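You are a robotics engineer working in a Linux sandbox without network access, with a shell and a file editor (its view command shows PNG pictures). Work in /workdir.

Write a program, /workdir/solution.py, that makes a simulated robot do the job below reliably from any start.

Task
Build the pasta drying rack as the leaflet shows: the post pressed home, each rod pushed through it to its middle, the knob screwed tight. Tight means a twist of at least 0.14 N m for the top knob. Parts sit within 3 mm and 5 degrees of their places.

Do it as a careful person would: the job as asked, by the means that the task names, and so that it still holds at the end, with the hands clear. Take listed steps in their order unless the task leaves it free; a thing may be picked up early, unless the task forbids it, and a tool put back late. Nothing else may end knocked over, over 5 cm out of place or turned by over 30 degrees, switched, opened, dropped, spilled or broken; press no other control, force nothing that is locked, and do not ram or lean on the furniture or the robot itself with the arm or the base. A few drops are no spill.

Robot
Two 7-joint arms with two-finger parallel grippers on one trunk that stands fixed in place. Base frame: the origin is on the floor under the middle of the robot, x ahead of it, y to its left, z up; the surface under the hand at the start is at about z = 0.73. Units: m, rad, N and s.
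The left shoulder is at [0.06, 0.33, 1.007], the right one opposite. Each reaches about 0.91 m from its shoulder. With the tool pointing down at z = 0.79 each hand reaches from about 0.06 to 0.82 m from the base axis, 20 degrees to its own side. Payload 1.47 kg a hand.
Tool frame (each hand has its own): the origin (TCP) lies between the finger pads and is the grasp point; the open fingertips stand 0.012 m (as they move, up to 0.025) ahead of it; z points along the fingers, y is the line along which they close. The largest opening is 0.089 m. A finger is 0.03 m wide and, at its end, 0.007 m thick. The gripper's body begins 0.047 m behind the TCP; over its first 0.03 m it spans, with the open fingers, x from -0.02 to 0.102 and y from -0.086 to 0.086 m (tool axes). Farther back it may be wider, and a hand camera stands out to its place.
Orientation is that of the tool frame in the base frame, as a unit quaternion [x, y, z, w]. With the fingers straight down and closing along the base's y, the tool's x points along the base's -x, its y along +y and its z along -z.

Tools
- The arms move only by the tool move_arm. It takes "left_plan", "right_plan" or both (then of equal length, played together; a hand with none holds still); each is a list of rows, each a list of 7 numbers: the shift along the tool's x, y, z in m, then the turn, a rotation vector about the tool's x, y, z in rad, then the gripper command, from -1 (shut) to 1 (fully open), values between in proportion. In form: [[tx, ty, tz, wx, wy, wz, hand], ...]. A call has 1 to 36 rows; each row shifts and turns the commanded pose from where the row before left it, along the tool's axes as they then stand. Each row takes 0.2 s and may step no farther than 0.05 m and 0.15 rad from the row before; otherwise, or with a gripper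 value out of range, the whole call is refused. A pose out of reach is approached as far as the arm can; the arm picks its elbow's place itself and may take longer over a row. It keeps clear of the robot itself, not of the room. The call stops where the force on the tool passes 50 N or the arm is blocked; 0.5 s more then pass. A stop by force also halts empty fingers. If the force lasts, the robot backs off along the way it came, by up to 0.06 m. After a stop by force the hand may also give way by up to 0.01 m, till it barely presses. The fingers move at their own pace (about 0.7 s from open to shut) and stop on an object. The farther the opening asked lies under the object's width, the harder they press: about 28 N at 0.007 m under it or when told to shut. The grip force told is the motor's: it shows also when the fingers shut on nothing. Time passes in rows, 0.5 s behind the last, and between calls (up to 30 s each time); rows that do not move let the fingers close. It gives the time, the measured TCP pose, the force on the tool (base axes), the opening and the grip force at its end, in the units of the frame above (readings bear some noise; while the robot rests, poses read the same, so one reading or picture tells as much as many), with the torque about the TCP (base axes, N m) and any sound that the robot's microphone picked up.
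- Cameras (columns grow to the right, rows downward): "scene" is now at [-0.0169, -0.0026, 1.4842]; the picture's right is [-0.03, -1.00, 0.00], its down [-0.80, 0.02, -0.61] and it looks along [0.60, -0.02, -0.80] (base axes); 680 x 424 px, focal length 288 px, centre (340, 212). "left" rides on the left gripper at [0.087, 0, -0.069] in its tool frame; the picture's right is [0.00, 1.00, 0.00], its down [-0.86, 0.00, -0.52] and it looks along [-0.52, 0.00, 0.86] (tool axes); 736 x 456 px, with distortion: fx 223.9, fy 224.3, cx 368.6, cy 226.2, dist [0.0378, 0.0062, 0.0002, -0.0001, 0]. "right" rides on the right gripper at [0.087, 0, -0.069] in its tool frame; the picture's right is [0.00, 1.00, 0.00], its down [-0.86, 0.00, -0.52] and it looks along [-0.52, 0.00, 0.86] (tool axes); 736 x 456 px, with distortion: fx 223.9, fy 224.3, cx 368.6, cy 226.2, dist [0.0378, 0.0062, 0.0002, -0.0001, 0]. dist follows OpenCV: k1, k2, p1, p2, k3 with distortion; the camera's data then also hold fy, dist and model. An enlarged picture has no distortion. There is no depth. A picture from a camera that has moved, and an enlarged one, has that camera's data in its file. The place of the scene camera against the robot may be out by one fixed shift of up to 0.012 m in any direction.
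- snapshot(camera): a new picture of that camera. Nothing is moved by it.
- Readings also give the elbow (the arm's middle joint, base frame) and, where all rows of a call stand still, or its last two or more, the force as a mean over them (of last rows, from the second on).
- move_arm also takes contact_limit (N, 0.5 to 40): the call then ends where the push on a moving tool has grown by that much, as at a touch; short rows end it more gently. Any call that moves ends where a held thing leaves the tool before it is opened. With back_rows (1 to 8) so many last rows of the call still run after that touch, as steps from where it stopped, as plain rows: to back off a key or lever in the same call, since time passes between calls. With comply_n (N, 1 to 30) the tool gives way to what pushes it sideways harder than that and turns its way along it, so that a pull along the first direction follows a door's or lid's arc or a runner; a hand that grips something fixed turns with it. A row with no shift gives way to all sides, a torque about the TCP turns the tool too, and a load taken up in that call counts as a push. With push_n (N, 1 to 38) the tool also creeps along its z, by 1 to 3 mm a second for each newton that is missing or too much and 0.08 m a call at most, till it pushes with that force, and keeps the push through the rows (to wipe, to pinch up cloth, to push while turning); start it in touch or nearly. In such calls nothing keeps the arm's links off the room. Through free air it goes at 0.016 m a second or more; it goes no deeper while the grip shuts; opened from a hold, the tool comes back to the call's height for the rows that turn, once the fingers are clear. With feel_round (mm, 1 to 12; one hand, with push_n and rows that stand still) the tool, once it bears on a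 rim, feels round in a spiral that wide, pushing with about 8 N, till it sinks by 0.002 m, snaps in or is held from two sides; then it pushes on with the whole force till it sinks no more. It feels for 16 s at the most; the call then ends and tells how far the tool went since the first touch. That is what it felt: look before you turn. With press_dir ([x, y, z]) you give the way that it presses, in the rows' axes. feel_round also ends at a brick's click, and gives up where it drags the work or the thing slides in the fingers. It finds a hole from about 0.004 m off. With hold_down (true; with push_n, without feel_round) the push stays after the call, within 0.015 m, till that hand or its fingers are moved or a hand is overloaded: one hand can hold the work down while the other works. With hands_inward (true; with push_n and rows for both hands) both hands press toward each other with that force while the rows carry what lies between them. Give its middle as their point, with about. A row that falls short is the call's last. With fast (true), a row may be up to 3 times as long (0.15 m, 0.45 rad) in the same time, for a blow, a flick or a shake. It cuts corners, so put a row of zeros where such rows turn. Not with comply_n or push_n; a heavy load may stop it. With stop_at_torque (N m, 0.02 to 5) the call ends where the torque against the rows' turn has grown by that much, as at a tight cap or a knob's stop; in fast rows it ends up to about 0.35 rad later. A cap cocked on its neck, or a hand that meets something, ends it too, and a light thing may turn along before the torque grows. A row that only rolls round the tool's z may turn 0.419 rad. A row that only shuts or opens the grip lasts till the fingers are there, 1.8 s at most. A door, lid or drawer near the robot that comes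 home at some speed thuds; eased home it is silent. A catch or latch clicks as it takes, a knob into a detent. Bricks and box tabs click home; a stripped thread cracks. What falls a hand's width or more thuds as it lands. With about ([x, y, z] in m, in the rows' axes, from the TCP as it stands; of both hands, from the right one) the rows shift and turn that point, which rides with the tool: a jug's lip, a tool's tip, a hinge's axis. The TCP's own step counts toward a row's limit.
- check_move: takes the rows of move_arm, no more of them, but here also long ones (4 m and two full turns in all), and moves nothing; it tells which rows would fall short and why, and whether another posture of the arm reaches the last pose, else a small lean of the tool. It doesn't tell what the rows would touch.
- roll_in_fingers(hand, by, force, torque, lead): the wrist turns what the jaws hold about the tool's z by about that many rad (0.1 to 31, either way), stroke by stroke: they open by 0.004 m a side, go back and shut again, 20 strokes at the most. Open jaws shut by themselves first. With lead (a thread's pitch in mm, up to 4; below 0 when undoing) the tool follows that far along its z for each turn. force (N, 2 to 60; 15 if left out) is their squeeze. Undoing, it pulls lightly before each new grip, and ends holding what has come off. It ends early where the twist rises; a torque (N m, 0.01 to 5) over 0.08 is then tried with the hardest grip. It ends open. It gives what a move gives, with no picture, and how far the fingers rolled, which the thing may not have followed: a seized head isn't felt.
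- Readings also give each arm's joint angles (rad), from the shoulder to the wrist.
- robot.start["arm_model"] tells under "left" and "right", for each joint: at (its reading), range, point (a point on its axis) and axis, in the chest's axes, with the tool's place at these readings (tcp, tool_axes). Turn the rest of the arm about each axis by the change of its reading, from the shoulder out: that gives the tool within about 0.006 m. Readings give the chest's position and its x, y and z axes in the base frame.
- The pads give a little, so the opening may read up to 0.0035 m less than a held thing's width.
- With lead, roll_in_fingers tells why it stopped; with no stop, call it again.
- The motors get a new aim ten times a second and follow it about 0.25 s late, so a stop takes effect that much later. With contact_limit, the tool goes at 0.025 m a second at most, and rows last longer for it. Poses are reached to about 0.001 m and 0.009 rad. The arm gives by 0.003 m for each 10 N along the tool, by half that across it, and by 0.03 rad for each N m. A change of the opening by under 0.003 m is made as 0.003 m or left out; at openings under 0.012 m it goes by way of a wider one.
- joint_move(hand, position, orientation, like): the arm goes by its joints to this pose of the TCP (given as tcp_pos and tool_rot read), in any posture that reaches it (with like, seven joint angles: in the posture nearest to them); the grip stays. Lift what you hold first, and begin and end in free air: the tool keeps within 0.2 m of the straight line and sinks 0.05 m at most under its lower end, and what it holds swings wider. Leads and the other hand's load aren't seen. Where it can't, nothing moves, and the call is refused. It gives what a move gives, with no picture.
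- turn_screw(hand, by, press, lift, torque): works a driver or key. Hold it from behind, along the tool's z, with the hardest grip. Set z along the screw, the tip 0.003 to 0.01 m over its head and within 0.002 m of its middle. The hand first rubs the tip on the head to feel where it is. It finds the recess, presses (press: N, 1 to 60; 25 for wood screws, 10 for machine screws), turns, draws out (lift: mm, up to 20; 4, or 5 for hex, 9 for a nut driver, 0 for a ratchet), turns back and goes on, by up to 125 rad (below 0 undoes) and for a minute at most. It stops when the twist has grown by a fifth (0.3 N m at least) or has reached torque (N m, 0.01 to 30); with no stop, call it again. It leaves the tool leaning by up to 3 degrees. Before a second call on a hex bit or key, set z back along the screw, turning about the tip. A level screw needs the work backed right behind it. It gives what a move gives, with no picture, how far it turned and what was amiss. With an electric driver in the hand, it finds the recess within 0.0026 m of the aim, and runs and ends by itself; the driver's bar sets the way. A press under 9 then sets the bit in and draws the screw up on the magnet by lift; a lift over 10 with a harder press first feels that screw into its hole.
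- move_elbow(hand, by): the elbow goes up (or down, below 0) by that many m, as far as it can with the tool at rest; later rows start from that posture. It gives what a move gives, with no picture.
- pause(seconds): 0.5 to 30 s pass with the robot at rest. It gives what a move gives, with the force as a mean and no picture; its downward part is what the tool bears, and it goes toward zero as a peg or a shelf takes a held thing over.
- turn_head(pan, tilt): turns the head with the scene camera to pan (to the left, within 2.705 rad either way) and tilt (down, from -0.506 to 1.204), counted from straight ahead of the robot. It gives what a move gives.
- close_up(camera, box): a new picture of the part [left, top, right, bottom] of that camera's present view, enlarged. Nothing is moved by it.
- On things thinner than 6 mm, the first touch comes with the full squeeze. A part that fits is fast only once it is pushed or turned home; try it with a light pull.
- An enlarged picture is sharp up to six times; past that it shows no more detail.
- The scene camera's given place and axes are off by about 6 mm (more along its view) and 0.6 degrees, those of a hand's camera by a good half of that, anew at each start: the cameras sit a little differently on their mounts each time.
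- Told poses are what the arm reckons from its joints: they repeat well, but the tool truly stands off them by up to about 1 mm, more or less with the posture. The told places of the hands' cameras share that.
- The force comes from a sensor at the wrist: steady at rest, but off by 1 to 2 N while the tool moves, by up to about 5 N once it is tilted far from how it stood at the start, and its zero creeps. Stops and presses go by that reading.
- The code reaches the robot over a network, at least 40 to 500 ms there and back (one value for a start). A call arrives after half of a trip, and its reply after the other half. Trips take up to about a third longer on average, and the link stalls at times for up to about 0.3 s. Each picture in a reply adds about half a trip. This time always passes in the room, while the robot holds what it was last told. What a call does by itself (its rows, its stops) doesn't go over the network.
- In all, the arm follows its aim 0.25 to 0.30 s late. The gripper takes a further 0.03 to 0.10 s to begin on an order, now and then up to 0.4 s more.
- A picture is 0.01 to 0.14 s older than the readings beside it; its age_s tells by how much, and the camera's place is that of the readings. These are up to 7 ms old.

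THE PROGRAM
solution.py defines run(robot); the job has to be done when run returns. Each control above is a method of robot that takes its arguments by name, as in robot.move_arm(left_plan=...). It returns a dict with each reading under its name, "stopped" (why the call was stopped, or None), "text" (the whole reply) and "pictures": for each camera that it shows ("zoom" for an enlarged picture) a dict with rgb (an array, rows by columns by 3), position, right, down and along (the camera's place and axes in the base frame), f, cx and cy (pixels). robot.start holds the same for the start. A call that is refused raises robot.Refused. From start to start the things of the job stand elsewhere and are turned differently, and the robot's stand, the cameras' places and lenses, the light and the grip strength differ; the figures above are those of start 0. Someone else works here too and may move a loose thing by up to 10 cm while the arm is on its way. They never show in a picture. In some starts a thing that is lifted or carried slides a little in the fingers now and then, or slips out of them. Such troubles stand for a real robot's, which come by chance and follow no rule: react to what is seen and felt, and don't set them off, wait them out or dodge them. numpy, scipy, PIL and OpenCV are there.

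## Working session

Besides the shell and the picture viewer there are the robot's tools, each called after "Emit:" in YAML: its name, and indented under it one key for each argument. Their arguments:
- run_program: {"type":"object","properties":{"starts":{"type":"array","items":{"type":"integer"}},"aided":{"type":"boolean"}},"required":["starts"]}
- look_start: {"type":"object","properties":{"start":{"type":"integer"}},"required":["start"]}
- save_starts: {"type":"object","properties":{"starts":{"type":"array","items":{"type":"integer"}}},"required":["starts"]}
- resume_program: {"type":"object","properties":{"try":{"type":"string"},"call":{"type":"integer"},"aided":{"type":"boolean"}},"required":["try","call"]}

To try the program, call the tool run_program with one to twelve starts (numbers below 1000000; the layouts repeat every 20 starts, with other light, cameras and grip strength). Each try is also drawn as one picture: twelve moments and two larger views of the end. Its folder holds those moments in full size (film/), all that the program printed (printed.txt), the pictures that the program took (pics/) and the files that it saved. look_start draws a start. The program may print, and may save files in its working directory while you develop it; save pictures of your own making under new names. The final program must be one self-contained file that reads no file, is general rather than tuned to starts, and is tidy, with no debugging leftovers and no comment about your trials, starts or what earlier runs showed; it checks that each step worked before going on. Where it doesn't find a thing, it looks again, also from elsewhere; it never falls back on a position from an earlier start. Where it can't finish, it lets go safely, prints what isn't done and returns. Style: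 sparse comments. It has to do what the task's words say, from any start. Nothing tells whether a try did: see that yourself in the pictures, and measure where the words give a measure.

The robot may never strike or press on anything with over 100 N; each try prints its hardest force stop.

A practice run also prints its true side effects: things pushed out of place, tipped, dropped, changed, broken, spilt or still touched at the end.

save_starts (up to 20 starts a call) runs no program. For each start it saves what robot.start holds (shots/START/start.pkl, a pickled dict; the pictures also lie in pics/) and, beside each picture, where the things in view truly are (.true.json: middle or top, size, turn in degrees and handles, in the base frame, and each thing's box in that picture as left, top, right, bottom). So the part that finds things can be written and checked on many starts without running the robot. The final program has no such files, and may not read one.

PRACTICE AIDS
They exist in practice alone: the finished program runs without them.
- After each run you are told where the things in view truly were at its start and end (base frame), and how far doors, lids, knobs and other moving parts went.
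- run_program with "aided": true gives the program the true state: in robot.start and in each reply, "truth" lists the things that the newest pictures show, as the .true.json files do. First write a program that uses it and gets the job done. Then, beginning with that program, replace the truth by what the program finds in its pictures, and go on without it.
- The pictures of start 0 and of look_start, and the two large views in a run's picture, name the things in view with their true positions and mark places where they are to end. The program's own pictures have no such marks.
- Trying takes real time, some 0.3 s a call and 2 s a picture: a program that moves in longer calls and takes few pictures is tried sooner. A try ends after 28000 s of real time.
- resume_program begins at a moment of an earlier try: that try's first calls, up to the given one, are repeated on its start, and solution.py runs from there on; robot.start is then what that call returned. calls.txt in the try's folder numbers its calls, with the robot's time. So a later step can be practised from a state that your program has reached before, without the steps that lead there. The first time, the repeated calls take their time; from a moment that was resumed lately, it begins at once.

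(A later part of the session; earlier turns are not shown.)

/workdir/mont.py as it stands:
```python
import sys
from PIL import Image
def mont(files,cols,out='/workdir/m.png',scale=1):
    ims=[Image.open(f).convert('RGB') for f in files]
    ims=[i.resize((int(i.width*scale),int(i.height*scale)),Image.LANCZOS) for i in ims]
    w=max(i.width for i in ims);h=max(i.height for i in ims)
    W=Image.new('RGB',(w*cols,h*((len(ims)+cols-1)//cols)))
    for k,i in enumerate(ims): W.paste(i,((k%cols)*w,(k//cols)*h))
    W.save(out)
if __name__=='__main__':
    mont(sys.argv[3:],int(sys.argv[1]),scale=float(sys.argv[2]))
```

```bash
cd /workdir; sed -n 1,270p dev/p6_job.py
```

```text
ENTRY = 95 * DEG  # the side from which the rods go in
FIRST_STROKE = 2 * POST_RADIUS + 0.008
DROOP = 1.4 * DEG  # of a half-inserted rod, from the play in its hole
STEEP, FLAT = 0.2, 0.7  # how far the hand leans out from the rack at a rod
LEANS = (-0.9, 0.45)  # how far the hand can lean at the table
KNOB_HOLD = down(ENTRY - PI + 0.9)
TIGHT = 0.22  # N m, with a margin over what the task asks


def lengthwise(p, axis, up):
    """A rod's frame at p: z along axis, y as near to up as can be."""
    side = unit(np.cross(up, axis))
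    return pose(p, np.column_stack([side, np.cross(axis, side), axis]))


def rod_hold(along, depth, lean):
    """The tool's pose in a rod's frame, with the hand's camera toward z."""
    R = LYING.T @ down(0, lean)
    return pose(along * EZ - depth * R[:, 2], R)


def poised(hole, held, gap):
    """The tool pose with the held rod's tip this far before the post."""
    rod = lengthwise(held[:3, 3], held[:3, 2] * np.sign(held[0, 2]), -EZ)
    return hole @ pose(EZ * (POST_RADIUS + gap + ROD_HALF)) @ inv(rod)


def hanging(offset):
    """A loose rod's pose in its hole, with its middle this far out."""
    return spin(EX * DROOP * (offset > POST_RADIUS)) @ pose(EZ * offset)


class Job(Bench):
    """The leaflet's steps."""

    def foot_grasps(self, arm, T, wish=None):
        """Top grasps beside the notch, with the camera over the notch.
        A foot that has fallen over is taken past the notch, which leaves that grasp to the other hand."""
        def cost(end):
            azimuth = heading(end[:3, 0])
            turn = wrap(azimuth - arm.outward(T[:3, 3]))
            return max(abs(turn), 0 if wish is None else abs(turn + wrap(wish - azimuth, PI)))

        grasps = []
        for lean, end in product((0, -0.25), sorted((T, T @ spin(EZ * PI)), key=cost)):
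            quarters = round(np.arctan2(end[2, 1], end[2, 2]) / (PI / 2))
            if quarters != -arm.sign:
                grasp = pose((0.045 if quarters else -0.045, 0, 0.02 if quarters % 2 else 0.012), down(0, lean))
                grasps.append(end @ pose(LOWER.box.mean(0), rot(EX * -quarters * PI / 2)) @ grasp)
        return grasps

    def hand_over(self, giver):
        """Passes a foot that lay on its side or back to the other hand, which takes it by its top. Gives that hand."""
        taker, shape, held = self.other(giver), giver.load.shape, giver.load.T
        held = held if held[0, 0] > 0 else held @ spin(EZ * PI)
        grasp = pose((-0.045, 0, 0.027), down(0))
        top = toward(taker.sign * (PI - np.arccos(np.clip(-held[2, 2], -1, 1)) / 2))
        meeting = pose((0.42 - 0.2 * top[0], 0, self.table + 0.26), np.column_stack([EZ, np.cross(top, EZ), top]))
        self.park(taker)
        self.bring(giver, [[meeting @ inv(held)]])
        taker.width, T = FULL_OPENING, giver.tcp @ held
        self.travel(taker, backed(T @ grasp, 0.08), height=0.2, rest=1)
        T = taker.tcp @ self.in_hand(taker, shape, inv(taker.tcp) @ T)
        if not self.take(taker, shape, T, T @ grasp):
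            raise Trouble(f"the {NAMES[shape]} could not be passed over")
        taker.source = pose([*giver.source[:2, 3], self.table + grasp[2, 3]], down(heading(giver.source[:3, 0])))
        self.let_go(giver)
        giver.move(backed(giver.aim, 0.06))
        self.park(giver)
        return taker

    def find_foot(self, shape):
        self.park(*self.arms)
        T = next(self.sightings(self.right, shape), None)
        if T is None:
            raise Trouble(f"no {NAMES[shape]} was found")
        return T

    def pick_foot(self, shape, near, wish=None):
        """Gets a foot into a hand, right side up. Gives that hand and the foot's pose in it."""
        arm = self.left if near[1, 3] > 0.03 else self.right
        if self.pick(arm, shape, lambda T: self.foot_grasps(arm, T, wish), FULL_OPENING)[2, 2] > -0.7:
            arm = self.hand_over(arm)
        return arm, arm.load.T

    def set_lower_foot(self):
        """Lays the lower foot where both hands reach it and the rods will have room."""
        T = self.find_foot(LOWER)
        cells, room = self.bare_spots(0.17, Body(LOWER, Frame(T)))
        left, right = (norm((cells - arm.shoulder)[:, :2], axis=1) for arm in self.arms)
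        strain = 0.7 * np.maximum(np.maximum(left, right) - 0.58, 0) + 3 * np.maximum(right - 0.6, 0)
        spot = cells[np.argmax(room - strain - 0.15 * norm(cells - T[:3, 3], axis=1))]
        yaw = ENTRY - HOLES[0][1]
        arm, held = self.pick_foot(LOWER, T, yaw)
        goals = self.facing_out(arm, held, [pose(spot, rot(EZ * (yaw + flip))) for flip in (0, PI)])
        goal = goals[self.bring(arm, [[raised(goal, z) @ inv(held) for z in (0.05, 0)] for goal in goals])]
        held = self.in_hand(arm, LOWER, held)
        arm.move(raised(goal, 0.012) @ inv(held), step=0.02)
        arm.move(raised(goal, -0.008) @ inv(held), step=0.003, contact_limit=4)
        T = levelled(arm.tcp @ held)
        self.let_go(arm)
        self.calibrate(T)

    def facing_out(self, arm, held, goals):
        """The goals for a held foot, first those that have the hand's camera away from the robot."""
        return sorted(goals, key=lambda T: -(T @ inv(held))[:3, 0] @ toward(arm.outward(T[:3, 3])))

    def calibrate(self, T):
        """Works out how the cameras sit on their mounts, from views of the lower foot."""
        foot, centre = Body(LOWER, Frame(T, 0.008, [0.001, 0.001, 0.04])), T[:3, 3]
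        views = []
        for arm in self.arms:
            self.park(self.other(arm))
            for turn, lean, distance in ((1.6, 0.15, 0.19), (1.6, -0.55, 0.25), (0, -0.2, 0.2), (-1.6, -0.55, 0.25), (-1.6, 0.15, 0.19)):
                with suppress(OutOfReach):
                    azimuths = arm.outward(centre) + turn * np.array([1, 0.7])
                    self.travel(arm, *(self.eyes.stand(arm, centre, a, lean, distance) for a in azimuths), height=0.08, rest=1)
                    views.append(self.eyes.view(arm.side, corners(LOWER, T), 0.02))
        self.park(self.right)
        views.append(self.eyes.view("scene", corners(LOWER, T), 0.03))
        for name, mount in self.eyes.mount.items():
            mount.restart(*((0.01, 0.012) if name == "scene" else (0.005, 0.008)))
        fit([(view, [foot]) for view in views], 15 * MM)
        failed = min(match(view, foot) for view in views) < GOOD_MATCH
        for mount in self.eyes.mount.values():
            mount.T = mount.prior if failed else mount.T
            mount.restart()
        if failed:
            raise Trouble("the lower foot moved while it was looked at")
        self.rack = foot.frames[0].restart()
        self.table = self.rack.T[2, 3]
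        self.built = [foot]

    def mate(self, arm, home, depth, play):
        """Lowers the held part from depth above home into its seat and presses it, to within play."""
        arm.trim(raised(home, depth + 0.003), 0.003)
        arm.move(raised(home, -0.002), step=0.002, contact_limit=5)
        if arm.tcp[2, 3] - home[2, 3] > depth - 0.003:
            arm.press([arm.aim] * 3, 15, feel_round=3)
        arm.press([arm.aim] * 10, 25)
        if arm.tcp[2, 3] - home[2, 3] > play:
            raise Trouble("the part did not go into its seat")

    def set_cross_foot(self):
        arm, held = self.pick_foot(CROSS, self.find_foot(CROSS))
        goals = self.facing_out(arm, held, [self.rack.T @ spin(EZ * turn) for turn in (PI / 2, -PI / 2)])
        seat = inv(self.rack.T) @ goals[self.bring(arm, [[raised(goal, z) @ inv(held) for z in (0.05, 0)] for goal in goals])]
        held = self.in_hand(arm, CROSS, held)
        for height in (0.036, 0.019):
            arm.trim(raised(self.rack.T @ seat, height) @ inv(held))
            held = self.sight(arm, CROSS, held, [self.eyes.view(name, self.rack_points()) for name in (arm.side, "scene")])
        self.mate(arm, self.rack.T @ seat @ inv(held), 0.015, 0.002)
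        self.let_go(arm)
        self.built.append(Body(CROSS, self.rack, Frame(seat, [0.0004, 0.0004, 0], [0, 0, 0.015])))

    def post_grasps(self, T):
        """Grasps round the post's middle, with the camera toward its top."""
        side = unit(np.cross(T[:3, 2], EZ))
        R = np.column_stack([T[:3, 2], side, np.cross(T[:3, 2], side)])
        return [backed(pose(carry(T, along * EZ), R @ rot(EX * roll)), 0.014 if roll else 0.005)
                for along in (0.15, 0.19) for roll in (0, 0.3, -0.3)]

    def set_post(self):
        arm, top = self.right, FOOT[2] * EZ
        facing_left = toward(arm.outward(self.rack.T[:3, 3]) + 0.3)
        seats = lambda held: sorted((pose(top), pose(top, rot(EZ * PI))), key=lambda S: -(self.rack.T @ S @ inv(held))[:3, 2] @ facing_left)
        onward = lambda held: [[raised(self.rack.T @ seat, z) @ inv(held) for z in (0.07, 0)] for seat in seats(held)]
        self.park(self.left)
        held = self.pick(arm, POST, self.post_grasps, 0.062, onward)
        seat = seats(held)[self.bring(arm, onward(held))]
        held = self.in_hand(arm, POST, held)
        mouth = carry(self.rack.T, top)
        area = mouth + np.array(list(product((-0.04, 0.04), (-0.04, 0.04), (-0.03, 0.1))))
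        for height in (0.039, 0.031):
            arm.trim(raised(self.rack.T @ seat, height) @ inv(held))
            views = [self.from_side(mouth, area), self.eyes.view("scene", np.vstack([area, mouth + 0.34 * EZ]))]
            held = self.sight(arm, POST, held, views)
        arm.heard.clear()
        self.mate(arm, self.rack.T @ seat @ inv(held), TENON[2], TENON[2] / 2)
        self.let_go(arm)
        self.post = Body(POST, self.rack, Frame(seat))
        self.built.append(self.post)
        arm.move(backed(arm.aim, 0.14))

    def post_top(self):
        return carry(self.post.T, POST_HEIGHT * EZ)

    def post_is_home(self):
        sounds = [line for line in self.right.heard if "snap" in line or "pop" in line]
        return bool(sounds) and "snap" in sounds[-1]

    def press_post(self):
        """Unless it has snapped in, presses the post with a fingertip on either side of its stud."""
        arm = self.right
        self.park(*self.arms)
        self.find_rack()
        for _ in range(2):
            if self.post_is_home():
                return
            arm.width = 0.018
            goal = pose(self.post_top() + fingertip(arm.width) * EZ, down(ENTRY - PI))
            self.travel(arm, raised(goal, 0.025), height=0.38, rest=1)
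            arm.move(raised(goal, -0.005), step=0.004, contact_limit=4)
            arm.press([arm.aim] * 14, 38)
            proud = arm.tcp[2, 3] - goal[2, 3]
            arm.width = 0.024
            arm.go(raised(goal, 0.04))
        if proud > 3.5 * MM and not self.post_is_home():
            raise Trouble("the post will not go home")

    def turn_rack(self, k):
        """The right hand takes the post by its top, astride the top rod, turns hole k to the entry side and holds it there."""
        arm, top = self.right, self.post_top() - 0.012 * EZ
        turn = wrap(ENTRY - heading(self.post.T[:3, :3] @ toward(HOLES[k][1])), PI)
        azimuth = ENTRY + wrap(HOLES[max([k, *self.rods])][1] - HOLES[k][1], PI)
        grasps = [(pose(top, down(a - turn)), pose(top, down(a))) for a in (azimuth - PI, azimuth)]
        start, end = grasps[0]
        far, off = arm.miss(start)
        if far < 0.01 and abs(turn) < 0.12 and not arm.width:
            return
        if far < 0.01 and off < 0.55:
            arm.grip(0.048)
        else:
            self.free(arm)
            arm.width = 0.065
            start, end = grasps[self.travel(arm, *([raised(a, 0.07), a, b] for a, b in grasps), height=0.38)]
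            arm.go(start, step=0.02, contact_limit=6)
        arm.trim(start)
        if abs(arm.grip(0) - 2 * POST_RADIUS) > 0.003:
            raise Trouble("the post's top was missed")
        arm.move(end, raised(end, -0.002), turn=0.07, rest=1)
        self.rack.T = pose(top, rot(EZ * turn)) @ pose(-top) @ self.rack.T
        self.find_rack()

    def rod_grasps(self, T):
        """Grasps at the rod's middle, then toward its ends; the fingers go deeper where it lies in the comb."""
        outward = T[:3, 2] * np.sign(T[:3, 2] @ toward(self.left.outward(T[:3, 3]) + 0.5))
        in_comb = abs(T[2, 3] - self.table - 0.024) < 0.005 and abs(T[2, 2]) < 0.03
        below = 0.0107 if in_comb else 0.0048
        grasps = []
        for holds in ((0, STEEP), (-0.025, STEEP), (0.045, STEEP)), ((0.09, STEEP), (0.045, LEANS[1]), (0.1, LEANS[1])):
            for back, (along, lean) in product((outward, -outward), holds):
                depth = fingertip(0.019) - (below - 0.015 * np.sin(lean)) / np.cos(lean)
                grasps.append(lengthwise(T[:3, 3], back, EZ) @ rod_hold(along, depth, lean))
        return grasps

    def feed(self, goal, axis, zero):
        """Slides the held rod along axis till the tool is abreast of goal, giving way to side loads."""
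        arm, ease, stops = self.left, np.zeros(3), 0
        for _ in range(12):
            rest = (goal[:3, 3] - arm.tcp[:3, 3]) @ axis
            if abs(rest) < 0.6 * MM or stops > 4 or arm.opening < 0.008:
                return
            way, start = axis * np.sign(rest), pose(ease) @ arm.aim
            end = pose(way * np.clip(abs(rest) - ease @ way, 1.2 * MM, 0.05)) @ start
            stopped = bool(arm.move(start, end, step=0.0025, contact_limit=3, rest=3))
            stops += stopped
            side = np.cross(way, np.cross(arm.force - zero, way))
            ease = unit(side) * (0.5 + 0.3 * min(norm(side), 4)) * MM * (norm(side) > 0.8) - way * 0.002 * stopped

    def enter_rod(self, k):
        """Brings a rod and pushes its tip through hole k."""
        arm, (height, angle) = self.left, HOLES[k]
        entry = lengthwise(carry(self.post.T, height * EZ), toward(ENTRY), EZ)
        onward = lambda held: [[raised(poised(entry, held, 0.06), 0.03), poised(entry, held, -FIRST_STROKE)]]
        held = self.pick(arm, ROD, self.rod_grasps, 0.019, onward)
        lay, self.last_rod = arm.tcp @ held, None
        arm.go(raised(arm.aim, 0.02), step=0.01)
        self.bring(arm, onward(held))
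        self.turn_rack(k)
```

```bash
cd /workdir; sed -n 270,520p dev/p6_job.py; cat dev/dbg0.py dev/dbg1.py
```

```text
        self.turn_rack(k)
        facing_entry = np.sign(self.post.T[:3, :3] @ toward(angle) @ toward(ENTRY))
        hole = self.post.frames[1].T @ lengthwise(height * EZ, toward(angle) * facing_entry, EZ)
        for _ in range(3):
            for gap in (0.025, 0.008):
                arm.go(poised(self.rack.T @ hole, held, gap), step=0.01, rest=2, contact_limit=5)
                mouth = carry(self.rack.T @ hole, POST_RADIUS * EZ)
                views = [self.eyes.view(arm.side), self.eyes.view(arm.side, np.array([mouth, arm.tcp[:3, 3]]), 0.03),
                         self.eyes.view("scene", np.vstack([self.rack_points(), corners(ROD, arm.tcp @ held)]))]
                held = self.sight(arm, ROD, held, views)
            axis = self.rack.T @ hole
            arm.trim(poised(axis, held, 0.004))
            self.feed(poised(axis, held, -FIRST_STROKE), axis[:3, 2], arm.force)
            offset = (inv(axis) @ arm.tcp @ held)[2, 3]
            if offset < ROD_HALF + (-0.012 if arm.opening > 0.008 else 0.012):
                arm.load, self.last_rod = None, lay
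                self.rods[k] = Body(ROD, self.rack, Frame(hole), Frame(hanging(offset)))
                return
            if arm.opening < 0.008:
                raise Trouble("the rod has slipped")
            arm.move(poised(axis, held, 0.025), step=0.003, contact_limit=15)
        raise Trouble("the rod would not go into its hole")

    def fit_rods(self, views, rods):
        """Measures rods in their holes. Gives how well each matches."""
        for reach in (4 * MM, 10 * MM):
            for rod in rods:
                seat, slide = rod.frames[2], slide_to_ends(views, rod.T, 0.06, self.built, rod)
                seat.T = seat.T @ pose(EZ * slide * (abs(slide) > 2.5 * MM))
                seat.restart([0.0003, 0.0003, 0.005], [0.015, 0.015, 0])
            self.measure(views, rods, reach)
            for rod in rods:
                rod.frames[2].restart()
            shares = [max(match(view, rod, self.built) for view in views) for rod in rods]
            if min(shares) > GOOD_MATCH:
                break
        return shares

    def rod_offset(self, k, lean):
        """Looks down on the end of rod k. Gives how far its middle stands out of the post, toward the left hand."""
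        arm, rod, flip = self.left, self.rods[k], spin(EY * PI)
        if rod.T[:3, 2] @ toward(ENTRY) < 0:
            rod.frames[1].T, rod.frames[2].T = rod.frames[1].T @ flip, flip @ rod.frames[2].T @ flip
        end, clear = carry(rod.T, ROD_HALF * EZ), rod.T @ rod_hold(ROD_HALF + 0.045, 0.008, lean)
        above = pose(end + 0.08 * EZ, rot(EZ * 0.35)) @ pose(-end) @ clear
        if arm.miss(clear)[0] < 0.25 and norm(carry(inv(rod.T), arm.aim[:3, 3])[:2]) < 0.035:
            arm.grip(0.028)
            arm.go(clear, above, step=0.025, rest=1)
        else:
            arm.width = 0.028
            self.travel(arm, [above, clear, rod.T @ rod_hold(ROD_HALF - 0.025, 0.008, lean)], height=0.3, rest=1)
        area = np.vstack([self.rack_points(), corners(ROD, rod.T)])
        share, = self.fit_rods([self.eyes.view(arm.side), self.eyes.view("scene", area, 0.03)], [rod])
        if share < 0.3:
            del self.rods[k]
        if share < GOOD_MATCH:
            raise Trouble("the rod is not where it was left")
        return rod.frames[2].T[2, 3]

    def straddle(self, T, lean):
        """Brings the open left fingers onto the end of the rod at T."""
        self.left.go(T @ rod_hold(ROD_HALF + 0.045, 0.008, lean), step=0.025)
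        self.left.go(T @ rod_hold(ROD_HALF - 0.025, 0.008, lean), step=0.02, rest=3, contact_limit=6)

    def centre_rod(self, k):
        """Takes rod k by its end and pushes it to its middle."""
        arm, rod = self.left, self.rods[k]
        lean = STEEP if k == max(self.rods) else FLAT
        for _ in range(6):
            offset = self.rod_offset(k, lean)
            if abs(offset) < 1.4 * MM:
                return
            axis = chain(rod.frames[:2])
            self.straddle(axis @ hanging(offset), lean)
            zero, held = arm.force, inv(arm.tcp) @ axis @ hanging(offset)
            held[1, 3] -= carry(held, (ROD_HALF - 0.025) * EZ)[1]
            if abs(arm.grip(0) - 2 * ROD_RADIUS) > 0.003:
                continue
            if offset > 2 * POST_RADIUS:
                arm.go(raised(axis @ pose(EZ * offset) @ inv(held), 0.001), step=0.002, rest=3)
            self.feed(axis @ inv(held), axis[:3, 2], zero)
            rod.frames[2].T = hanging((inv(axis) @ arm.tcp @ held)[2, 3])
        raise Trouble("the rod would not go to its middle")

    def set_rod(self, k):
        """A rod that has to be searched for is fetched before the right hand takes the post, as that arm hides the table."""
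        if k in self.rods or self.last_rod is not None:
            self.turn_rack(k)
        if k not in self.rods:
            self.enter_rod(k)
        self.centre_rod(k)

    def check_rods(self):
        """Looks all rods over, and centres again any that have shifted."""
        arm, rods = self.left, dict(self.rods)
        self.recover()
        self.find_rack()
        area = np.vstack([corners(body.shape, body.T) for body in self.parts])
        views = [self.eyes.view("scene", area)]
        arm.width = 0.01
        self.travel(arm, *(self.eyes.stand(arm, carry(self.post.T, 0.2 * EZ), ENTRY + turn, 0.6, 0.38) for turn in (0, 0.4)), height=0.3, rest=1)
        shares = self.fit_rods(views + [self.eyes.view(arm.side, area)], list(rods.values()))
        self.park(arm)
        good = [k for k, share in zip(rods, shares) if share > 0.4 and abs(rods[k].frames[2].T[2, 3]) < 2.2 * MM]
        strays = [k for k in range(len(HOLES)) if k not in good]
        for k in strays:
            self.set_rod(k)
            self.park(arm)
        if strays:
            self.turn_rack(len(HOLES) - 1)
            self.recover()

    def knob_grasps(self, T):
        """Grasps from above; those come first that leave the knob most nearly in line with the fingers."""
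        centre, up = middle(KNOB, T), T[:3, 2] if T[2, 2] < 0.998 else EZ
        natural = self.right.outward(centre)
        rated = []
        for azimuth in (*(natural + np.arange(-4, 5) * 0.45), heading(up), heading(up) + PI):
            slant = np.clip(np.arctan2(up @ toward(azimuth), up[2]), *LEANS)
            for lean, side in product({slant, 0, 0.25, -0.25, -0.5, *LEANS}, (0, 0.3, -0.3)):
                R = down(azimuth, lean) @ rot(EX * side)
                skew = norm(between(up, -R[:, 2]))
                cost = (skew > 0.07) + skew + 0.3 * abs(wrap(azimuth - natural)) + 0.2 * abs(lean) + abs(side)
                if abs(up @ R[:, 1]) < 0.45:
                    rated.append((cost, pose(centre + 0.005 * EZ - 0.01 * R[:, 2], R)))
        return [grasp for _, grasp in sorted(rated, key=lambda item: item[0])]

    def fetch_knob(self):
        """Gets the knob into the right hand, in line with the fingers; if it isn't, stands it on bare wood and takes it anew."""
        arm = self.right
        self.park(*self.arms)
        cells, room = self.bare_spots(0.08)
        reach = norm((cells - arm.shoulder)[:, :2], axis=1)
        room -= np.maximum(0.3 - norm(self.from_rack(cells), axis=1), 0) + np.maximum(np.abs(reach - 0.45) - 0.15, 0)
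        for _ in range(5):
            held = self.pick(arm, KNOB, self.knob_grasps, 0.049)
            if held[2, 2] < -0.997:
                return held
            spot = cells[np.argmax(room - 0.05 * norm(cells - arm.tcp[:3, 3], axis=1))]
            lean = np.clip(np.arctan2(-held[0, 2], -held[2, 2]), *LEANS)
            turns = [down(arm.outward(spot) + turn, lean) for turn in (0, -0.8, 0.8, -1.6, 1.6)]
            goals = [pose(spot + KNOB_RADIUS * EZ - R @ middle(KNOB, held), R) for R in turns]
            self.put_down(arm, *sorted(goals, key=lambda goal: not self.suits(arm, goal, backed(goal, 0.06))))
        raise Trouble("the knob will not stand upright")

    def knob_area(self):
        return self.post_top() + np.array(list(product((-0.03, 0.03), (-0.03, 0.03), (-0.08, 0.06))))

    def set_knob(self):
        """Brings the knob and leaves it on its stud."""
        arm = self.right
        held = self.fetch_knob()

        def holding(height):
            return pose(self.post_top() + height * EZ - KNOB_HOLD @ held[:3, 3], KNOB_HOLD)

        self.bring(arm, [[holding(0.035), holding(0.0)]])
        held = self.in_hand(arm, KNOB, held)
        for _ in range(3):
            for height in (0.022, 0.017):
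                arm.trim(holding(height))
                views = [self.from_side(self.post_top(), self.knob_area()), self.eyes.view("scene", self.knob_area()),
                         self.eyes.view("scene", self.rack_points())]
                held = self.sight(arm, KNOB, held, views)
            if held[2, 2] > -np.cos(5 * DEG):
                raise Trouble("the knob has tilted in the fingers")
            arm.trim(holding(0.015))
            arm.move(holding(0.0), step=0.0015, contact_limit=3)
            gap = (arm.tcp @ held)[2, 3] - self.post_top()[2]
            if gap < STUD_HEIGHT - 2.5 * MM:
                arm.grip(0.048)
                arm.load = None
                self.knob = Body(KNOB, self.rack, Frame(pose(EZ * (FOOT[2] + POST_HEIGHT))), Frame(pose(EZ * gap)))
                return
        raise Trouble("the knob would not go onto its stud")

    def knob_gap(self):
        """Measures how far the knob stands above the post."""
        views = [self.eyes.view("scene", self.knob_area()), self.eyes.view("scene", self.rack_points())]
        seat = self.knob.frames[2].restart([0.0003, 0.0003, 0.005], [0.03, 0.03, 0])
        self.measure(views, [self.knob], 6 * MM)
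        seat.restart()
        if match(views[0], self.knob, self.built) < 0.45:
            self.knob = None
            raise Trouble("the knob is not on the post")
        return seat.T[2, 3]

    def screw_knob(self):
        """Screws the knob down and tight, while the left fingers keep the top rod from swinging round."""
        arm, top = self.right, len(HOLES) - 1
        if self.knob is None:
            self.set_knob()
        gap = self.knob_gap()
        goal = pose(self.post_top() + (gap + KNOB_HEIGHT - 0.001) * EZ, KNOB_HOLD)
        if arm.miss(goal)[0] > 0.01:
            arm.width = 0.06
            self.travel(arm, [raised(goal, 0.035), goal], height=0.39)
        arm.trim(goal)
        self.rod_offset(top, FLAT)
        self.straddle(self.rods[top].T, FLAT)
        self.left.grip(0.017)
        stiff = any(arm.roll(5 * PI, 0.1) for _ in range(4))
        self.knob.frames[2].T = pose(EZ * (arm.tcp[2, 3] - goal[2, 3] + gap))
        if self.knob_gap() > 2.5 * MM:
            if stiff:
                arm.roll(-5 * PI, 0.3)
            raise Trouble("the knob did not run down its thread")
        if not any(arm.roll(1.0, torque) for torque in (TIGHT, TIGHT, 0.8 * TIGHT)):
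            raise Trouble("the knob did not come tight")

    def steps(self):
        yield "lay the lower foot", self.set_lower_foot, ()
        yield "fit the cross foot", self.set_cross_foot, ()
        yield "stand the post in the feet", self.set_post, ()
        yield "press the post home", self.press_post, ()
        for k in range(len(HOLES)):
            yield f"rod {k + 1}", self.set_rod, (k,)
        yield "check the rods", self.check_rods, ()
        yield "check the post", self.press_post, ()
        yield "screw the knob tight", self.screw_knob, ()
        yield "look the rack over", self.check_rods, ()

    def attempt(self, name, step, arguments):
        for again in range(7):
            try:
                if again:
                    self.recover()
                if again and self.rack:
                    self.find_rack()
                step(*arguments)
                return True
            except (Trouble, self.robot.Refused) as trouble:
                print(f"{name}: {trouble}")
        return False

    def work(self, first=0):
        steps = list(self.steps())[first:]
        while steps and self.attempt(*steps[0]):
            steps.pop(0)
        if not steps:
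            print("the rack is built")
            return
        for arm in self.arms:
            with suppress(Trouble, self.robot.Refused):
                self.free(arm)
                self.park(arm)
        print("not done:", ", ".join(name for name, _, _ in steps))


def run(robot):
    Job(robot).work()

import pickle as _pk, time as _time
from PIL import Image as _Image
np.set_printoptions(precision=4, suppress=True, linewidth=200)
_LOG = None
def log(*a):
    global _LOG
    if _LOG is None: _LOG = open('log.txt', 'w')
    print(*a, file=_LOG); _LOG.flush()
class Spy:
    def __init__(s, r): s.r = r; s.start = r.start; s.Refused = r.Refused; s.n = 0; s.last = r.start; s.npic = 0; s.truth = r.start.get('truth')
    def __getattr__(s, name):
        f = getattr(s.r, name)
        def call(**kw):
            s.n += 1
            try: r = f(**kw)
            except s.r.Refused as e:
                log(f'#{s.n} {name} REFUSED {e}'); raise
            if r.get('truth'): s.truth = r['truth']
            if name in ('snapshot', 'close_up'):
                s.npic += 1
                log(f"#{s.n} pic{s.npic} {kw['camera']}")
            elif name == 'check_move':
                log(f'#{s.n} check', 'ok' if 'every row' in r['text'] else r['text'][:260].replace('\n', ' '), len(kw.get('left_plan', kw.get('right_plan'))))
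            else:
                s.last = r
                hs = [h for h in ('left', 'right') if h + '_plan' in kw or kw.get('hand') == h] or ['left', 'right']
                known = ('tcp_pos','tool_rot','contact_force','mean force','wrist_torque','opening','finger_force','joint angles','elbow','chest ','head pan','joints allow')
                extra = [l for l in r['text'].split('\n') if not any(k in l.split(':')[0] for k in known) and not l.startswith('t:')]
                for h in hs:
                    o = ' '.join(f'{k}={np.round(v, 2) if k in ("press_dir", "by") else v}' for k, v in kw.items() if not k.endswith('_plan') and k not in ('position', 'orientation', 'like', 'hand'))
                    extra = [e.replace('the force on the tool changed by as much as was asked; the commanded pose now lies on the row\'s line, as far along as the tool got', 'touch') for e in extra]
                    log(f"#{s.n} t={r['t']} {name if name != 'move_arm' else ''} {h[0].upper()} n={len(kw.get(h + '_plan', []))} {o or ''} p={r[h + '_tcp_pos']} F={r.get(h + '_mean force', r[h + '_contact_force'])} T={r[h + '_wrist_torque']} op={r[h + '_opening']}/{r[h + '_finger_force']} q={[round(v, 1) for v in r[h + '_joint angles']]} ey={r[h + '_elbow'][1]:.2f} {extra or ''}")
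            return r
        return call

_n = [0]
_fit = fit
def fit(scenes, reach=8 * MM):
    _fit(scenes, reach); _last[:] = [scenes]
_last = [None]
def show(tag, scenes=None):
    scenes = scenes or _last[0]
    _n[0] += 1
    for k, (v, b) in enumerate(scenes):
        draw(v, b, f'd{_n[0]:03d}_{tag}_{k}.jpg')
    log(f'  d{_n[0]:03d}', tag, [[round(float(match(v, x, b)), 2) for x in (b if len(b) < 5 else b[:3] + b[-1:])] for v, b in scenes])
def _hook(cls, name, after):
    if not hasattr(cls, name): return
    f = getattr(cls, name)
    def g(self, *a, **k):
        try: r = f(self, *a, **k)
        except Trouble as e:
            log('  TROUBLE in', name, e)
            if _last[0] and name in ('in_hand', 'calibrate', 'sight', 'rod_offset', 'find_rack', 'knob_gap'): show('bad_' + name)
            raise
        after(self, r, *a, **k); return r
    setattr(cls, name, g)
def _ex(self, r, arm, shape, *a):
    log('  examine', NAMES[shape], None if r is None else (six(r[0]), middle(shape, r[0])))
def _truth(self, word, near):
    t = self.robot.truth
    if t:
        c = [x['centre'] for x in t if word in x['name']]
        if c: return min(c, key=lambda p: norm(np.subtract(p, near)))
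_hook(Job, 'examine', _ex)
_hook(Job, 'take', lambda self, r, arm, shape, T, goal: (log('  take', r, six(goal)), show('take' if r else 'bad_take')))
_hook(Job, 'pick', lambda self, r, *a, **k: log('  held', six(r)))
_hook(Job, 'travel', lambda self, r, arm, *c, **k: r and log('  choice', r, 'of', len(c)))
_hook(Job, 'park', lambda self, r, *a, **k: None)
_recognise = recognise
def recognise(view, shape, T, reach):
    r = _recognise(view, shape, T, reach)
    log('  recognise', NAMES[shape], 'far' if reach > 0.012 else 'hand', middle(shape, r[0]), 'axis', r[0][:3, 2].round(2), 'share %.2f' % r[1])
    if r[1] < 0.75 or shape is KNOB:
        _n[0] += 1; draw(view, [Body(shape, Frame(r[0]))], f'd{_n[0]:03d}_rec.jpg'); log(f'  d{_n[0]:03d}')
    return r
_routes = Mover.routes
def _rts(self, arm, goal, height):
    for way in _routes(self, arm, goal, height):
        if self.post:
            P = np.array(arm.trace(way, 0.015, 0.1))
            log('  route', arm.side, 'len %.2f' % norm(np.diff(P[:, :3, 3], axis=0), axis=1).sum(), 'top %.2f' % P[:, 2, 3].max(), 'room %.3f' % self.clearance(arm, P).min())
        yield way
Mover.routes = _rts
_hook(Job, 'in_hand', lambda self, r, arm, shape, held, *a, **k: (log('  in hand', six(inv(held) @ r)), show('inhand')))
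_hook(Job, 'sight', lambda self, r, arm, shape, held, *a, **k: (log('  sight: held moved', six(inv(held) @ r), 'rack', six(self.rack.T)), show('sight')))
_hook(Job, 'rod_offset', lambda self, r, k, *a: (log('  rod offset', k, six(self.rods[k].frames[2].T), 'at', self.rods[k].T[:3, 3], 'rack', six(self.rack.T), 'true', _truth(self, 'drying rod', self.rods[k].T[:3, 3])), show('offset')))
_hook(Job, 'fit_rods', lambda self, r, views, rods: len(rods) > 1 and (log('  all rods', np.array([x.frames[2].T[2, 3] * 1000 for x in rods]).round(1), np.round(r, 2)), show('rods')))
_hook(Job, 'knob_gap', lambda self, r: (log('  knob gap', six(self.knob.frames[2].T)), show('gap')))
_hook(Job, 'find_rack', lambda self, r: (log('  find rack', six(self.rack.T)), show('rack')))
_hook(Job, 'calibrate', lambda self, r, *a: (log('  calib', six(self.rack.T), {n: six(inv(self.eyes.nominal[n]) @ m.T) for n, m in self.eyes.mount.items()}), log('  calib', [round(float(match(v, b[0])), 2) for v, b in _last[0]])))
_hook(Job, 'mate', lambda self, r, arm, home, *a, **k: log('  mate end', six(inv(home) @ arm.tcp)))
_hook(Arm, 'trim', lambda self, r, goal, *a, **k: log('  trim', six(inv(goal) @ self.tcp)))

_G = dict(LOWER=LOWER, CROSS=CROSS, POST=POST, ROD=ROD, KNOB=KNOB, Frame=Frame, Body=Body, Arm=Arm, Eyes=Eyes, Job=Job)
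def save_job(job, path):
    class P(_pk.Pickler):
        def persistent_id(s, o):
            if o is job.robot: return 'robot'
            for k, v in _G.items():
                if o is v: return k
    with open(path, 'wb') as f: P(f, 4).dump(job)
def load_job(robot, path):
    class U(_pk.Unpickler):
        def persistent_load(s, k): return robot if k == 'robot' else _G[k]
    job = U(open(path, 'rb')).load()
    return job
_attempt = Job.attempt
def _att(self, name, *a):
    i = [s[0] for s in self.steps()].index(name)
    log(f'== step {i} {name} after call {self.robot.n} cpu {_time.process_time():.0f} wall {_time.time() - _t0:.0f}')
    save_job(self, f'ck{i:02d}.pkl')
    return _attempt(self, name, *a)
Job.attempt = _att
_t0 = _time.time()
_run = run
RESUME = None
def run(robot):
    import traceback
    try:
        robot = Spy(robot)
        if RESUME:
            job = load_job(robot, f'/workdir/runs/{RESUME[0]}/ck{RESUME[1]:02d}.pkl')
            robot.n = RESUME[2]
            if len(RESUME) > 3: RESUME[3](job)
            else: job.work(RESUME[1])
        else: _run(robot)
        log(f'== end cpu {_time.process_time():.0f} wall {_time.time() - _t0:.0f}')
    except Exception:
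        log(traceback.format_exc()); print(traceback.format_exc()[-600:])
```

```bash
cd /workdir; ls runs | tail -20; ls runs/026_start56 | head -80; grep -n "sight\|d02[0-4]\|== step\|TROUBLE" runs/026_start56/log.txt | head -60
```

```text
024_start27
024_start30
024_start32
024_start39
025_start21
025_start33
025_start37
025_start38
026_start40
026_start41
026_start43
026_start46
026_start47
026_start50
026_start52
026_start53
026_start56
026_start57
026_start58
026_start59
calls.txt
ck00.pkl
ck01.pkl
ck02.pkl
ck03.pkl
ck04.pkl
d001_rec.jpg
d002_rec.jpg
d003_take_0.jpg
d003_take_1.jpg
d004_inhand_0.jpg
d005_take_0.jpg
d005_take_1.jpg
d006_inhand_0.jpg
d007_sight_0.jpg
d007_sight_1.jpg
d008_sight_0.jpg
d008_sight_1.jpg
d009_rec.jpg
d010_rec.jpg
d011_take_0.jpg
d011_take_1.jpg
d012_inhand_0.jpg
d013_sight_0.jpg
d013_sight_1.jpg
d014_sight_0.jpg
d014_sight_1.jpg
d015_rack_0.jpg
d016_rec.jpg
d017_rec.jpg
d018_rec.jpg
d019_take_0.jpg
d019_take_1.jpg
d020_rack_0.jpg
d021_sight_0.jpg
d021_sight_1.jpg
d021_sight_2.jpg
d022_sight_0.jpg
d022_sight_1.jpg
d022_sight_2.jpg
d023_bad_rod_offset_0.jpg
d023_bad_rod_offset_1.jpg
d024_rack_0.jpg
d025_rack_0.jpg
d026_bad_rod_offset_0.jpg
d026_bad_rod_offset_1.jpg
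d027_rack_0.jpg
d028_rack_0.jpg
d029_bad_rod_offset_0.jpg
d029_bad_rod_offset_1.jpg
d030_rack_0.jpg
d031_rack_0.jpg
d032_bad_rod_offset_0.jpg
d032_bad_rod_offset_1.jpg
d033_rack_0.jpg
d034_rack_0.jpg
d035_bad_rod_offset_0.jpg
d035_bad_rod_offset_1.jpg
d036_rack_0.jpg
d037_rack_0.jpg
d038_bad_rod_offset_0.jpg
d038_bad_rod_offset_1.jpg
d039_rack_0.jpg
d040_rack_0.jpg
d041_bad_rod_offset_0.jpg
d041_bad_rod_offset_1.jpg
film
film.png
log.txt
pics
printed.txt
solution.py
1:== step 0 lay the lower foot after call 0 cpu 0 wall 0
87:== step 1 fit the cross foot after call 70 cpu 10 wall 117
118:  sight: held moved [2.41 0.2  0.16 0.1  0.62 0.07] rack [ 580.27 -169.6   729.33   -0.01   -0.14  174.99]
119:  d007 sight [[0.85, 0.96], [0.9, 0.82]]
125:  sight: held moved [-0.08  0.02  0.06  0.13 -0.18  0.02] rack [ 579.78 -169.46  729.7    -0.18   -0.14  174.94]
126:  d008 sight [[0.94, 0.94], [0.77, 0.84]]
134:== step 2 stand the post in the feet after call 99 cpu 14 wall 171
171:  sight: held moved [ 0.27  0.75  1.45  0.75 -0.5  -0.25] rack [ 580.31 -170.91  729.28    0.17    0.22  175.11]
172:  d013 sight [[0.91, 0.92, 0.93], [0.76, 0.93, 0.93]]
178:  sight: held moved [ 0.26 -0.22  0.58 -0.04  0.12  0.03] rack [ 580.37 -170.88  729.36    0.17    0.22  175.17]
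179:  d014 sight [[0.91, 0.93, 0.94], [0.77, 0.91, 0.91]]
188:== step 3 press the post home after call 133 cpu 19 wall 240
201:== step 4 rod 1 after call 139 cpu 19 wall 250
293:  d020 rack [[0.82, 0.94, 0.93]]
298:  sight: held moved [ 0.3   0.01  0.82 -0.12  0.16  0.02] rack [ 580.36 -170.01  730.62    0.24    0.43  174.73]
299:  d021 sight [[0.91, 0.67, 0.84, 0.9], [0.91, 0.0, 0.83, 0.9], [0.82, 0.95, 0.92, 0.49]]
304:  sight: held moved [ -0.16   0.07 -29.96  -0.17  -0.12  -0.02] rack [ 580.53 -170.25  730.45    0.14    0.29  174.76]
305:  d022 sight [[0.93, 0.85, 0.73, 0.89], [0.93, 0.0, 0.77, 0.91], [0.84, 0.92, 0.95, 0.58]]
315:  TROUBLE in rod_offset the rod is not where it was left
316:  d023 bad_rod_offset [[0.94, 0.88, 0.0, 0.54], [0.78, 0.94, 0.94, 0.44]]
336:  d024 rack [[0.81, 0.94, 0.93]]
357:  TROUBLE in rod_offset the rod is not where it was left
396:  TROUBLE in rod_offset the rod is not where it was left
438:  TROUBLE in rod_offset the rod is not where it was left
478:  TROUBLE in rod_offset the rod is not where it was left
519:  TROUBLE in rod_offset the rod is not where it was left
560:  TROUBLE in rod_offset the rod is not where it was left
```

```bash
cd /workdir; cat dev/ds.py; cat dev/t7.py | head -60; cat lg.sh; cat dev/slips.py
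```

```text
import re,sys,glob,json,pickle,numpy as np,cv2,importlib.util,copy
def load_mod(path='/workdir/solution.py'):
    spec=importlib.util.spec_from_file_location('solution',path); m=importlib.util.module_from_spec(spec); sys.modules['solution']=m; spec.loader.exec_module(m); return m
def job_of(m,path):
    class U(pickle.Unpickler):
        def persistent_load(s,k): return None if k=='robot' else getattr(m,k)
        def find_class(s,mod,name):
            if hasattr(m,name) and not mod.startswith(('numpy','builtins','scipy')): return getattr(m,name)
            return super().find_class(mod,name)
    return U(open(path,'rb')).load()
def pic_of(d,k,_c={}):
    if d not in _c: _c[d]=sorted(glob.glob(d+'/pics/*_zoom.png'),key=lambda f:int(f.split('/')[-1].split('_')[0]))
    f=_c[d][k-1]; p=json.load(open(f[:-3]+'json')); p['rgb']=cv2.imread(f)[...,::-1].copy(); return p
def nums(s): return np.array(re.findall(r'-?\d+\.?\d*(?:e[-+]\d+)?',s),float)
def offsets(m,runs):
    "yields (tag, job, k, [(name,pic)], true offset, logged offset)"
    for d in runs:
        pics=[];step=0
        cks=sorted(glob.glob(d+'/ck*.pkl'))
        for l in open(d+'/log.txt'):
            x=re.match(r'#(\d+) pic(\d+) (\w+)',l)
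            if x: pics.append((x.group(3),int(x.group(2)))); call=x.group(1)
            if l.startswith('== step'): step=int(l.split()[2])
            x=re.match(r'  rod offset (\d) \[(.*?)\] at \[(.*?)\] rack \[(.*?)\] true \[(.*?)\]',l)
            if x and step+1<len(cks):
                k=int(x.group(1)); job=job_of(m,cks[step+1]); r=nums(x.group(4))
                job.rack.T=m.pose(r[:3]/1000,m.rot(r[3:]*m.DEG))
                rod=job.rods[k]; axis=m.chain(rod.frames[:2])
                true=(nums(x.group(5))-axis[:3,3])@axis[:3,2]
                yield d[-10:]+'#'+call,job,k,[(n,pic_of(d,i)) for n,i in pics[-2:]],true,nums(x.group(2))[2]/1000
def view_of(m,job,name,pic,left=None):
    e=job.eyes
    stance=m.Frame(m.camera_pose(pic)@m.inv(e.nominal[name]),0.5*m.MM,0.001)
    hands=[m.Body(m.Gripper(0.036),m.Frame(m.pose(job.post_top()-0.012*m.EZ,m.down(m.ENTRY-m.PI))))]
    if left is not None: hands.append(m.Body(m.Gripper(0.028),m.Frame(m.camera_pose(left)@m.inv(e.nominal['left']))))
    return m.View(pic,[stance,e.mount[name]],e.table[name],[*hands,*job.rods.values()])
from ds import *
import inspect
m=load_mod(); g=m.__dict__
src=inspect.getsource(m.slide_to_ends)
variants={'base':src,
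 'behind0':src.replace("total = np.cumsum(seen * (","total = np.cumsum(seen * ~in_line(X, eye, [b for b in others if b.shape.wood == 'pale']) * ("),
}
F={}
for n,s in variants.items():
    exec(s,g); F[n]=g['slide_to_ends']
res={n:[] for n in F}
for tag,job,k,pics,true,got in offsets(m,sorted(glob.glob('/workdir/runs/021_*'))):
    rod=job.rods[k]; views=[view_of(m,job,n,p,pics[0][1]) for n,p in pics]
    for n,f in F.items():
        row=[]
        for vs in (views,views[1:],views[:1]):
            for e in (0,0.008,-0.02):
                rod.frames[2].T=m.hanging(true)@m.pose(m.EZ*e)
                row.append((e+f(vs,rod.T,0.06,[b for b in job.built],rod))*1000)
        res[n].append(row+[true*1000])
for n,r in res.items():
    r=np.array(r); print(n,'bad',(np.abs(r[:,:9])>2.5).sum(0),'big',(np.abs(r[:,:9])>5).sum(0)); 
    c=r[np.abs(r[:,9])<10]; print(np.percentile(c[:,6],[5,25,50,75,95]))
#!/bin/bash
# lg.sh run from to
d=$(ls -d /workdir/runs/$1* | head -1); awk -v a=${2:-0} -v b=${3:-99999} '{ if (match($0,/^#[0-9]+/)) n=substr($0,2,RLENGTH-1)+0; if (n>=a && n<=b) print }' $d/log.txt | grep -v '^#[0-9]* pic' | sed 's/array(//g; s/, /,/g; s/  */ /g' | cut -c1-${4:-330}
import re,sys,glob,numpy as np
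for d in sorted(glob.glob('runs/%s_*'%sys.argv[1])):
    step='';n=0
    for l in open(d+'/log.txt'):
        m=re.match(r'#(\d+)',l)
        if m:n=int(m.group(1))
        if l.startswith('== step'): step=l.split(' after')[0][8:]
        m=re.search(r'(held moved|in hand) \[([^\]]*)\]',l)
        if m:
            v=np.array(m.group(2).split(),float)
            if np.abs(v[:3]).max()>3.5 or np.abs(v[3:]).max()>1.6: print(d[5:],step,n,m.group(1),v)
        if 'left the tool' in l or 'TROUBLE' in l: print(d[5:],step,n,l.strip()[:130] if 'TROUBLE' in l else 'LEFT TOOL '+re.search(r'p=\[[^\]]*\]',l).group(0)+re.search(r'in row \d+',l).group(0)+re.search(r' n=\d+',l).group(0))
```

```bash
cd /workdir; python3 mont.py 2 1 runs/026_start56/d021_sight_0.jpg runs/026_start56/d022_sight_0.jpg runs/026_start56/d021_sight_2.jpg runs/026_start56/d022_sight_2.jpg; ./lg.sh 026_start56 195 225 260
```

```text
 sight: held moved [ 0.3 0.01 0.82 -0.12 0.16 0.02] rack [ 580.36 -170.01 730.62 0.24 0.43 174.73]
 d021 sight [[0.91,0.67,0.84,0.9],[0.91,0.0,0.83,0.9],[0.82,0.95,0.92,0.49]]
#196 t=259.2 L n=5 contact_limit=5 p=[0.568,-0.0161,0.8963] F=[0.77,0.06,0.09] T=[-0.03,0.11,-0.02] op=0.0115/28.1 q=[1.3,0.7,-1.0,1.6,0.9,1.1,1.7] ey=0.14 
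 sight: held moved [ -0.16 0.07 -29.96 -0.17 -0.12 -0.02] rack [ 580.53 -170.25 730.45 0.14 0.29 174.76]
 d022 sight [[0.93,0.85,0.73,0.89],[0.93,0.0,0.77,0.91],[0.84,0.92,0.95,0.58]]
#200 t=262.6 L n=5 contact_limit=8 p=[0.5654,0.0085,0.8968] F=[0.63,0.35,0.13] T=[-0.03,0.09,-0.02] op=0.0115/28.0 q=[1.3,0.7,-1.1,1.7,0.9,1.1,1.7] ey=0.14 
#201 t=263.8 L n=3 contact_limit=8 p=[0.5654,0.0085,0.8967] F=[0.65,0.25,0.12] T=[-0.06,0.1,-0.02] op=0.0115/28.2 q=[1.3,0.7,-1.1,1.7,0.9,1.1,1.7] ey=0.14 
#202 t=265.0 L n=3 contact_limit=8 p=[0.5664,0.0095,0.898] F=[0.6,0.14,0.17] T=[-0.02,0.1,-0.02] op=0.0115/27.9 q=[1.3,0.7,-1.1,1.7,0.9,1.1,1.7] ey=0.14 
 trim [ 0.58 0.55 -0.43 -0.11 -0.07 0.03]
#203 t=270.3 L n=23 contact_limit=3 p=[0.5699,-0.0395,0.8976] F=[0.49,0.29,0.3] T=[-0.05,0.07,0.0] op=0.0115/28.0 q=[1.3,0.8,-1.0,1.5,0.9,1.2,1.8] ey=0.13 
#204 t=271.3 L n=1 p=[0.5697,-0.0395,0.8977] F=[0.52,0.31,0.43] T=[-0.05,0.1,-0.01] op=0.0275/0.1 q=[1.3,0.8,-1.0,1.5,0.9,1.2,1.8] ey=0.13 
#205 t=274.6 L n=13 p=[0.5382,0.1455,0.9617] F=[0.7,0.2,0.4] T=[-0.02,0.12,-0.03] op=0.0275/0.0 q=[1.7,0.4,-1.5,2.0,0.7,1.1,1.9] ey=0.20 
 TROUBLE in rod_offset the rod is not where it was left
 d023 bad_rod_offset [[0.94,0.88,0.0,0.54],[0.78,0.94,0.94,0.44]]
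#208 t=276.6 pause L n=0 seconds=0.5 p=[0.5382,0.1452,0.9616] F=[0.68,0.21,0.44] T=[-0.03,0.11,-0.03] op=0.0275/0.1 q=[1.7,0.4,-1.5,2.0,0.7,1.1,1.8] ey=0.20 
#208 t=276.6 pause R n=0 seconds=0.5 p=[0.5806,-0.1658,1.0495] F=[-2.56,0.32,3.48] T=[-0.04,-0.09,0.0] op=0.0355/27.9 q=[0.9,0.3,-0.7,1.5,0.2,1.4,1.7] ey=-0.26 
#209 t=277.6 L n=1 p=[0.5381,0.1453,0.9617] F=[0.66,0.21,0.45] T=[-0.02,0.1,-0.03] op=0.0475/0.1 q=[1.7,0.4,-1.5,2.0,0.7,1.1,1.8] ey=0.20 
#210 t=278.7 L n=2 p=[0.5326,0.1575,1.0192] F=[1.0,0.0,0.2] T=[0.0,0.16,-0.04] op=0.0475/0.0 q=[1.8,0.4,-1.7,1.9,0.6,1.2,1.9] ey=0.21 
 route left len 0.33 top 1.05 room 0.133
 route left len 0.54 top 1.15 room 0.137
#211 check ok 4
#212 t=282.8 L n=16 p=[0.3893,0.4496,1.0505] F=[0.4,0.2,0.3] T=[-0.03,0.07,0.0] op=0.0475/0.0 q=[2.2,0.5,-2.7,2.2,0.2,1.4,-0.6] ey=0.24 
#213 t=286.0 joint_move L n=0 p=[0.3899,0.4504,1.0501] F=[0.3,0.1,-0.1] T=[-0.05,0.04,-0.01] op=0.0475/0.0 q=[0.8,-0.7,-0.8,2.2,-0.5,1.5,0.2] ey=0.48 
#214 t=287.1 pause L n=0 seconds=0.5 p=[0.39,0.45,1.0496] F=[0.18,0.07,0.14] T=[-0.04,0.03,0.01] op=0.0475/0.0 q=[0.8,-0.7,-0.8,2.2,-0.5,1.5,0.2] ey=0.48 
#214 t=287.1 pause R n=0 seconds=0.5 p=[0.5807,-0.1658,1.0495] F=[-2.06,0.45,3.62] T=[-0.08,-0.07,0.02] op=0.0355/27.6 q=[0.9,0.3,-0.7,1.5,0.2,1.4,1.7] ey=-0.26 
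#215 t=288.1 R n=1 p=[0.5809,-0.1658,1.0474] F=[-0.68,0.42,0.86] T=[-0.05,-0.06,0.01] op=0.0553/0.1 q=[0.9,0.3,-0.7,1.5,0.2,1.4,1.7] ey=-0.26 
#216 t=289.1 R n=2 p=[0.5808,-0.1667,1.1071] F=[-0.7,0.1,0.2] T=[-0.01,-0.12,0.02] op=0.0553/0.0 q=[0.8,0.3,-0.7,1.3,0.2,1.6,1.7] ey=-0.26 
 route right len 0.33 top 1.11 room 0.023
 route right len 0.47 top 1.15 room 0.044
#217 check ok 3
#218 t=292.3 R n=12 p=[0.3895,-0.4498,1.0462] F=[0.1,0.7,0.1] T=[-0.1,-0.01,0.02] op=0.0553/0.1 q=[0.8,-0.7,-0.8,2.2,-0.5,1.5,0.2] ey=-0.48 
 find rack [ 581.01 -170.55 729.77 0.16 0.22 174.68]
 d024 rack [[0.81,0.94,0.93]]
#220 t=293.8 pause L n=0 seconds=0.5 p=[0.39,0.4499,1.0494] F=[0.34,0.32,0.38] T=[-0.06,0.03,0.0] op=0.0475/0.1 q=[0.8,-0.7,-0.8,2.2,-0.5,1.5,0.2] ey=0.48 
#220 t=293.8 pause R n=0 seconds=0.5 p=[0.3896,-0.45,1.0462] F=[-0.46,0.44,-0.09] T=[-0.04,-0.09,0.02] op=0.0553/0.1 q=[0.8,-0.7,-0.8,2.2,-0.5,1.5,0.2] ey=-0.48 
 route right len 0.39 top 1.12 room 0.037
#221 check ok 6
#222 t=297.4 R n=14 p=[0.5818,-0.1695,1.1185] F=[-0.2,0.1,0.2] T=[-0.03,-0.03,0.02] op=0.0653/0.1 q=[0.8,0.3,-0.6,1.2,0.2,1.6,1.7] ey=-0.26 
#223 t=300.8 R n=4 contact_limit=6 p=[0.5814,-0.1693,1.0484] F=[-0.3,0.4,0.1] T=[-0.05,-0.05,0.02] op=0.0653/0.0 q=[0.8,0.3,-0.6,1.5,0.2,1.4,1.7] ey=-0.26 
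#224 t=302.0 R n=3 contact_limit=8 p=[0.5813,-0.1694,1.0485] F=[-0.35,0.26,0.04] T=[-0.06,-0.03,0.02] op=0.0653/0.0 q=[0.8,0.3,-0.6,1.5,0.2,1.4,1.7] ey=-0.26 
#225 t=303.3 R n=3 contact_limit=8 p=[0.5814,-0.1694,1.0485] F=[-0.49,0.36,0.07] T=[-0.03,-0.08,0.02] op=0.0653/0.0 q=[0.8,0.3,-0.6,1.5,0.2,1.4,1.7] ey=-0.26 
```

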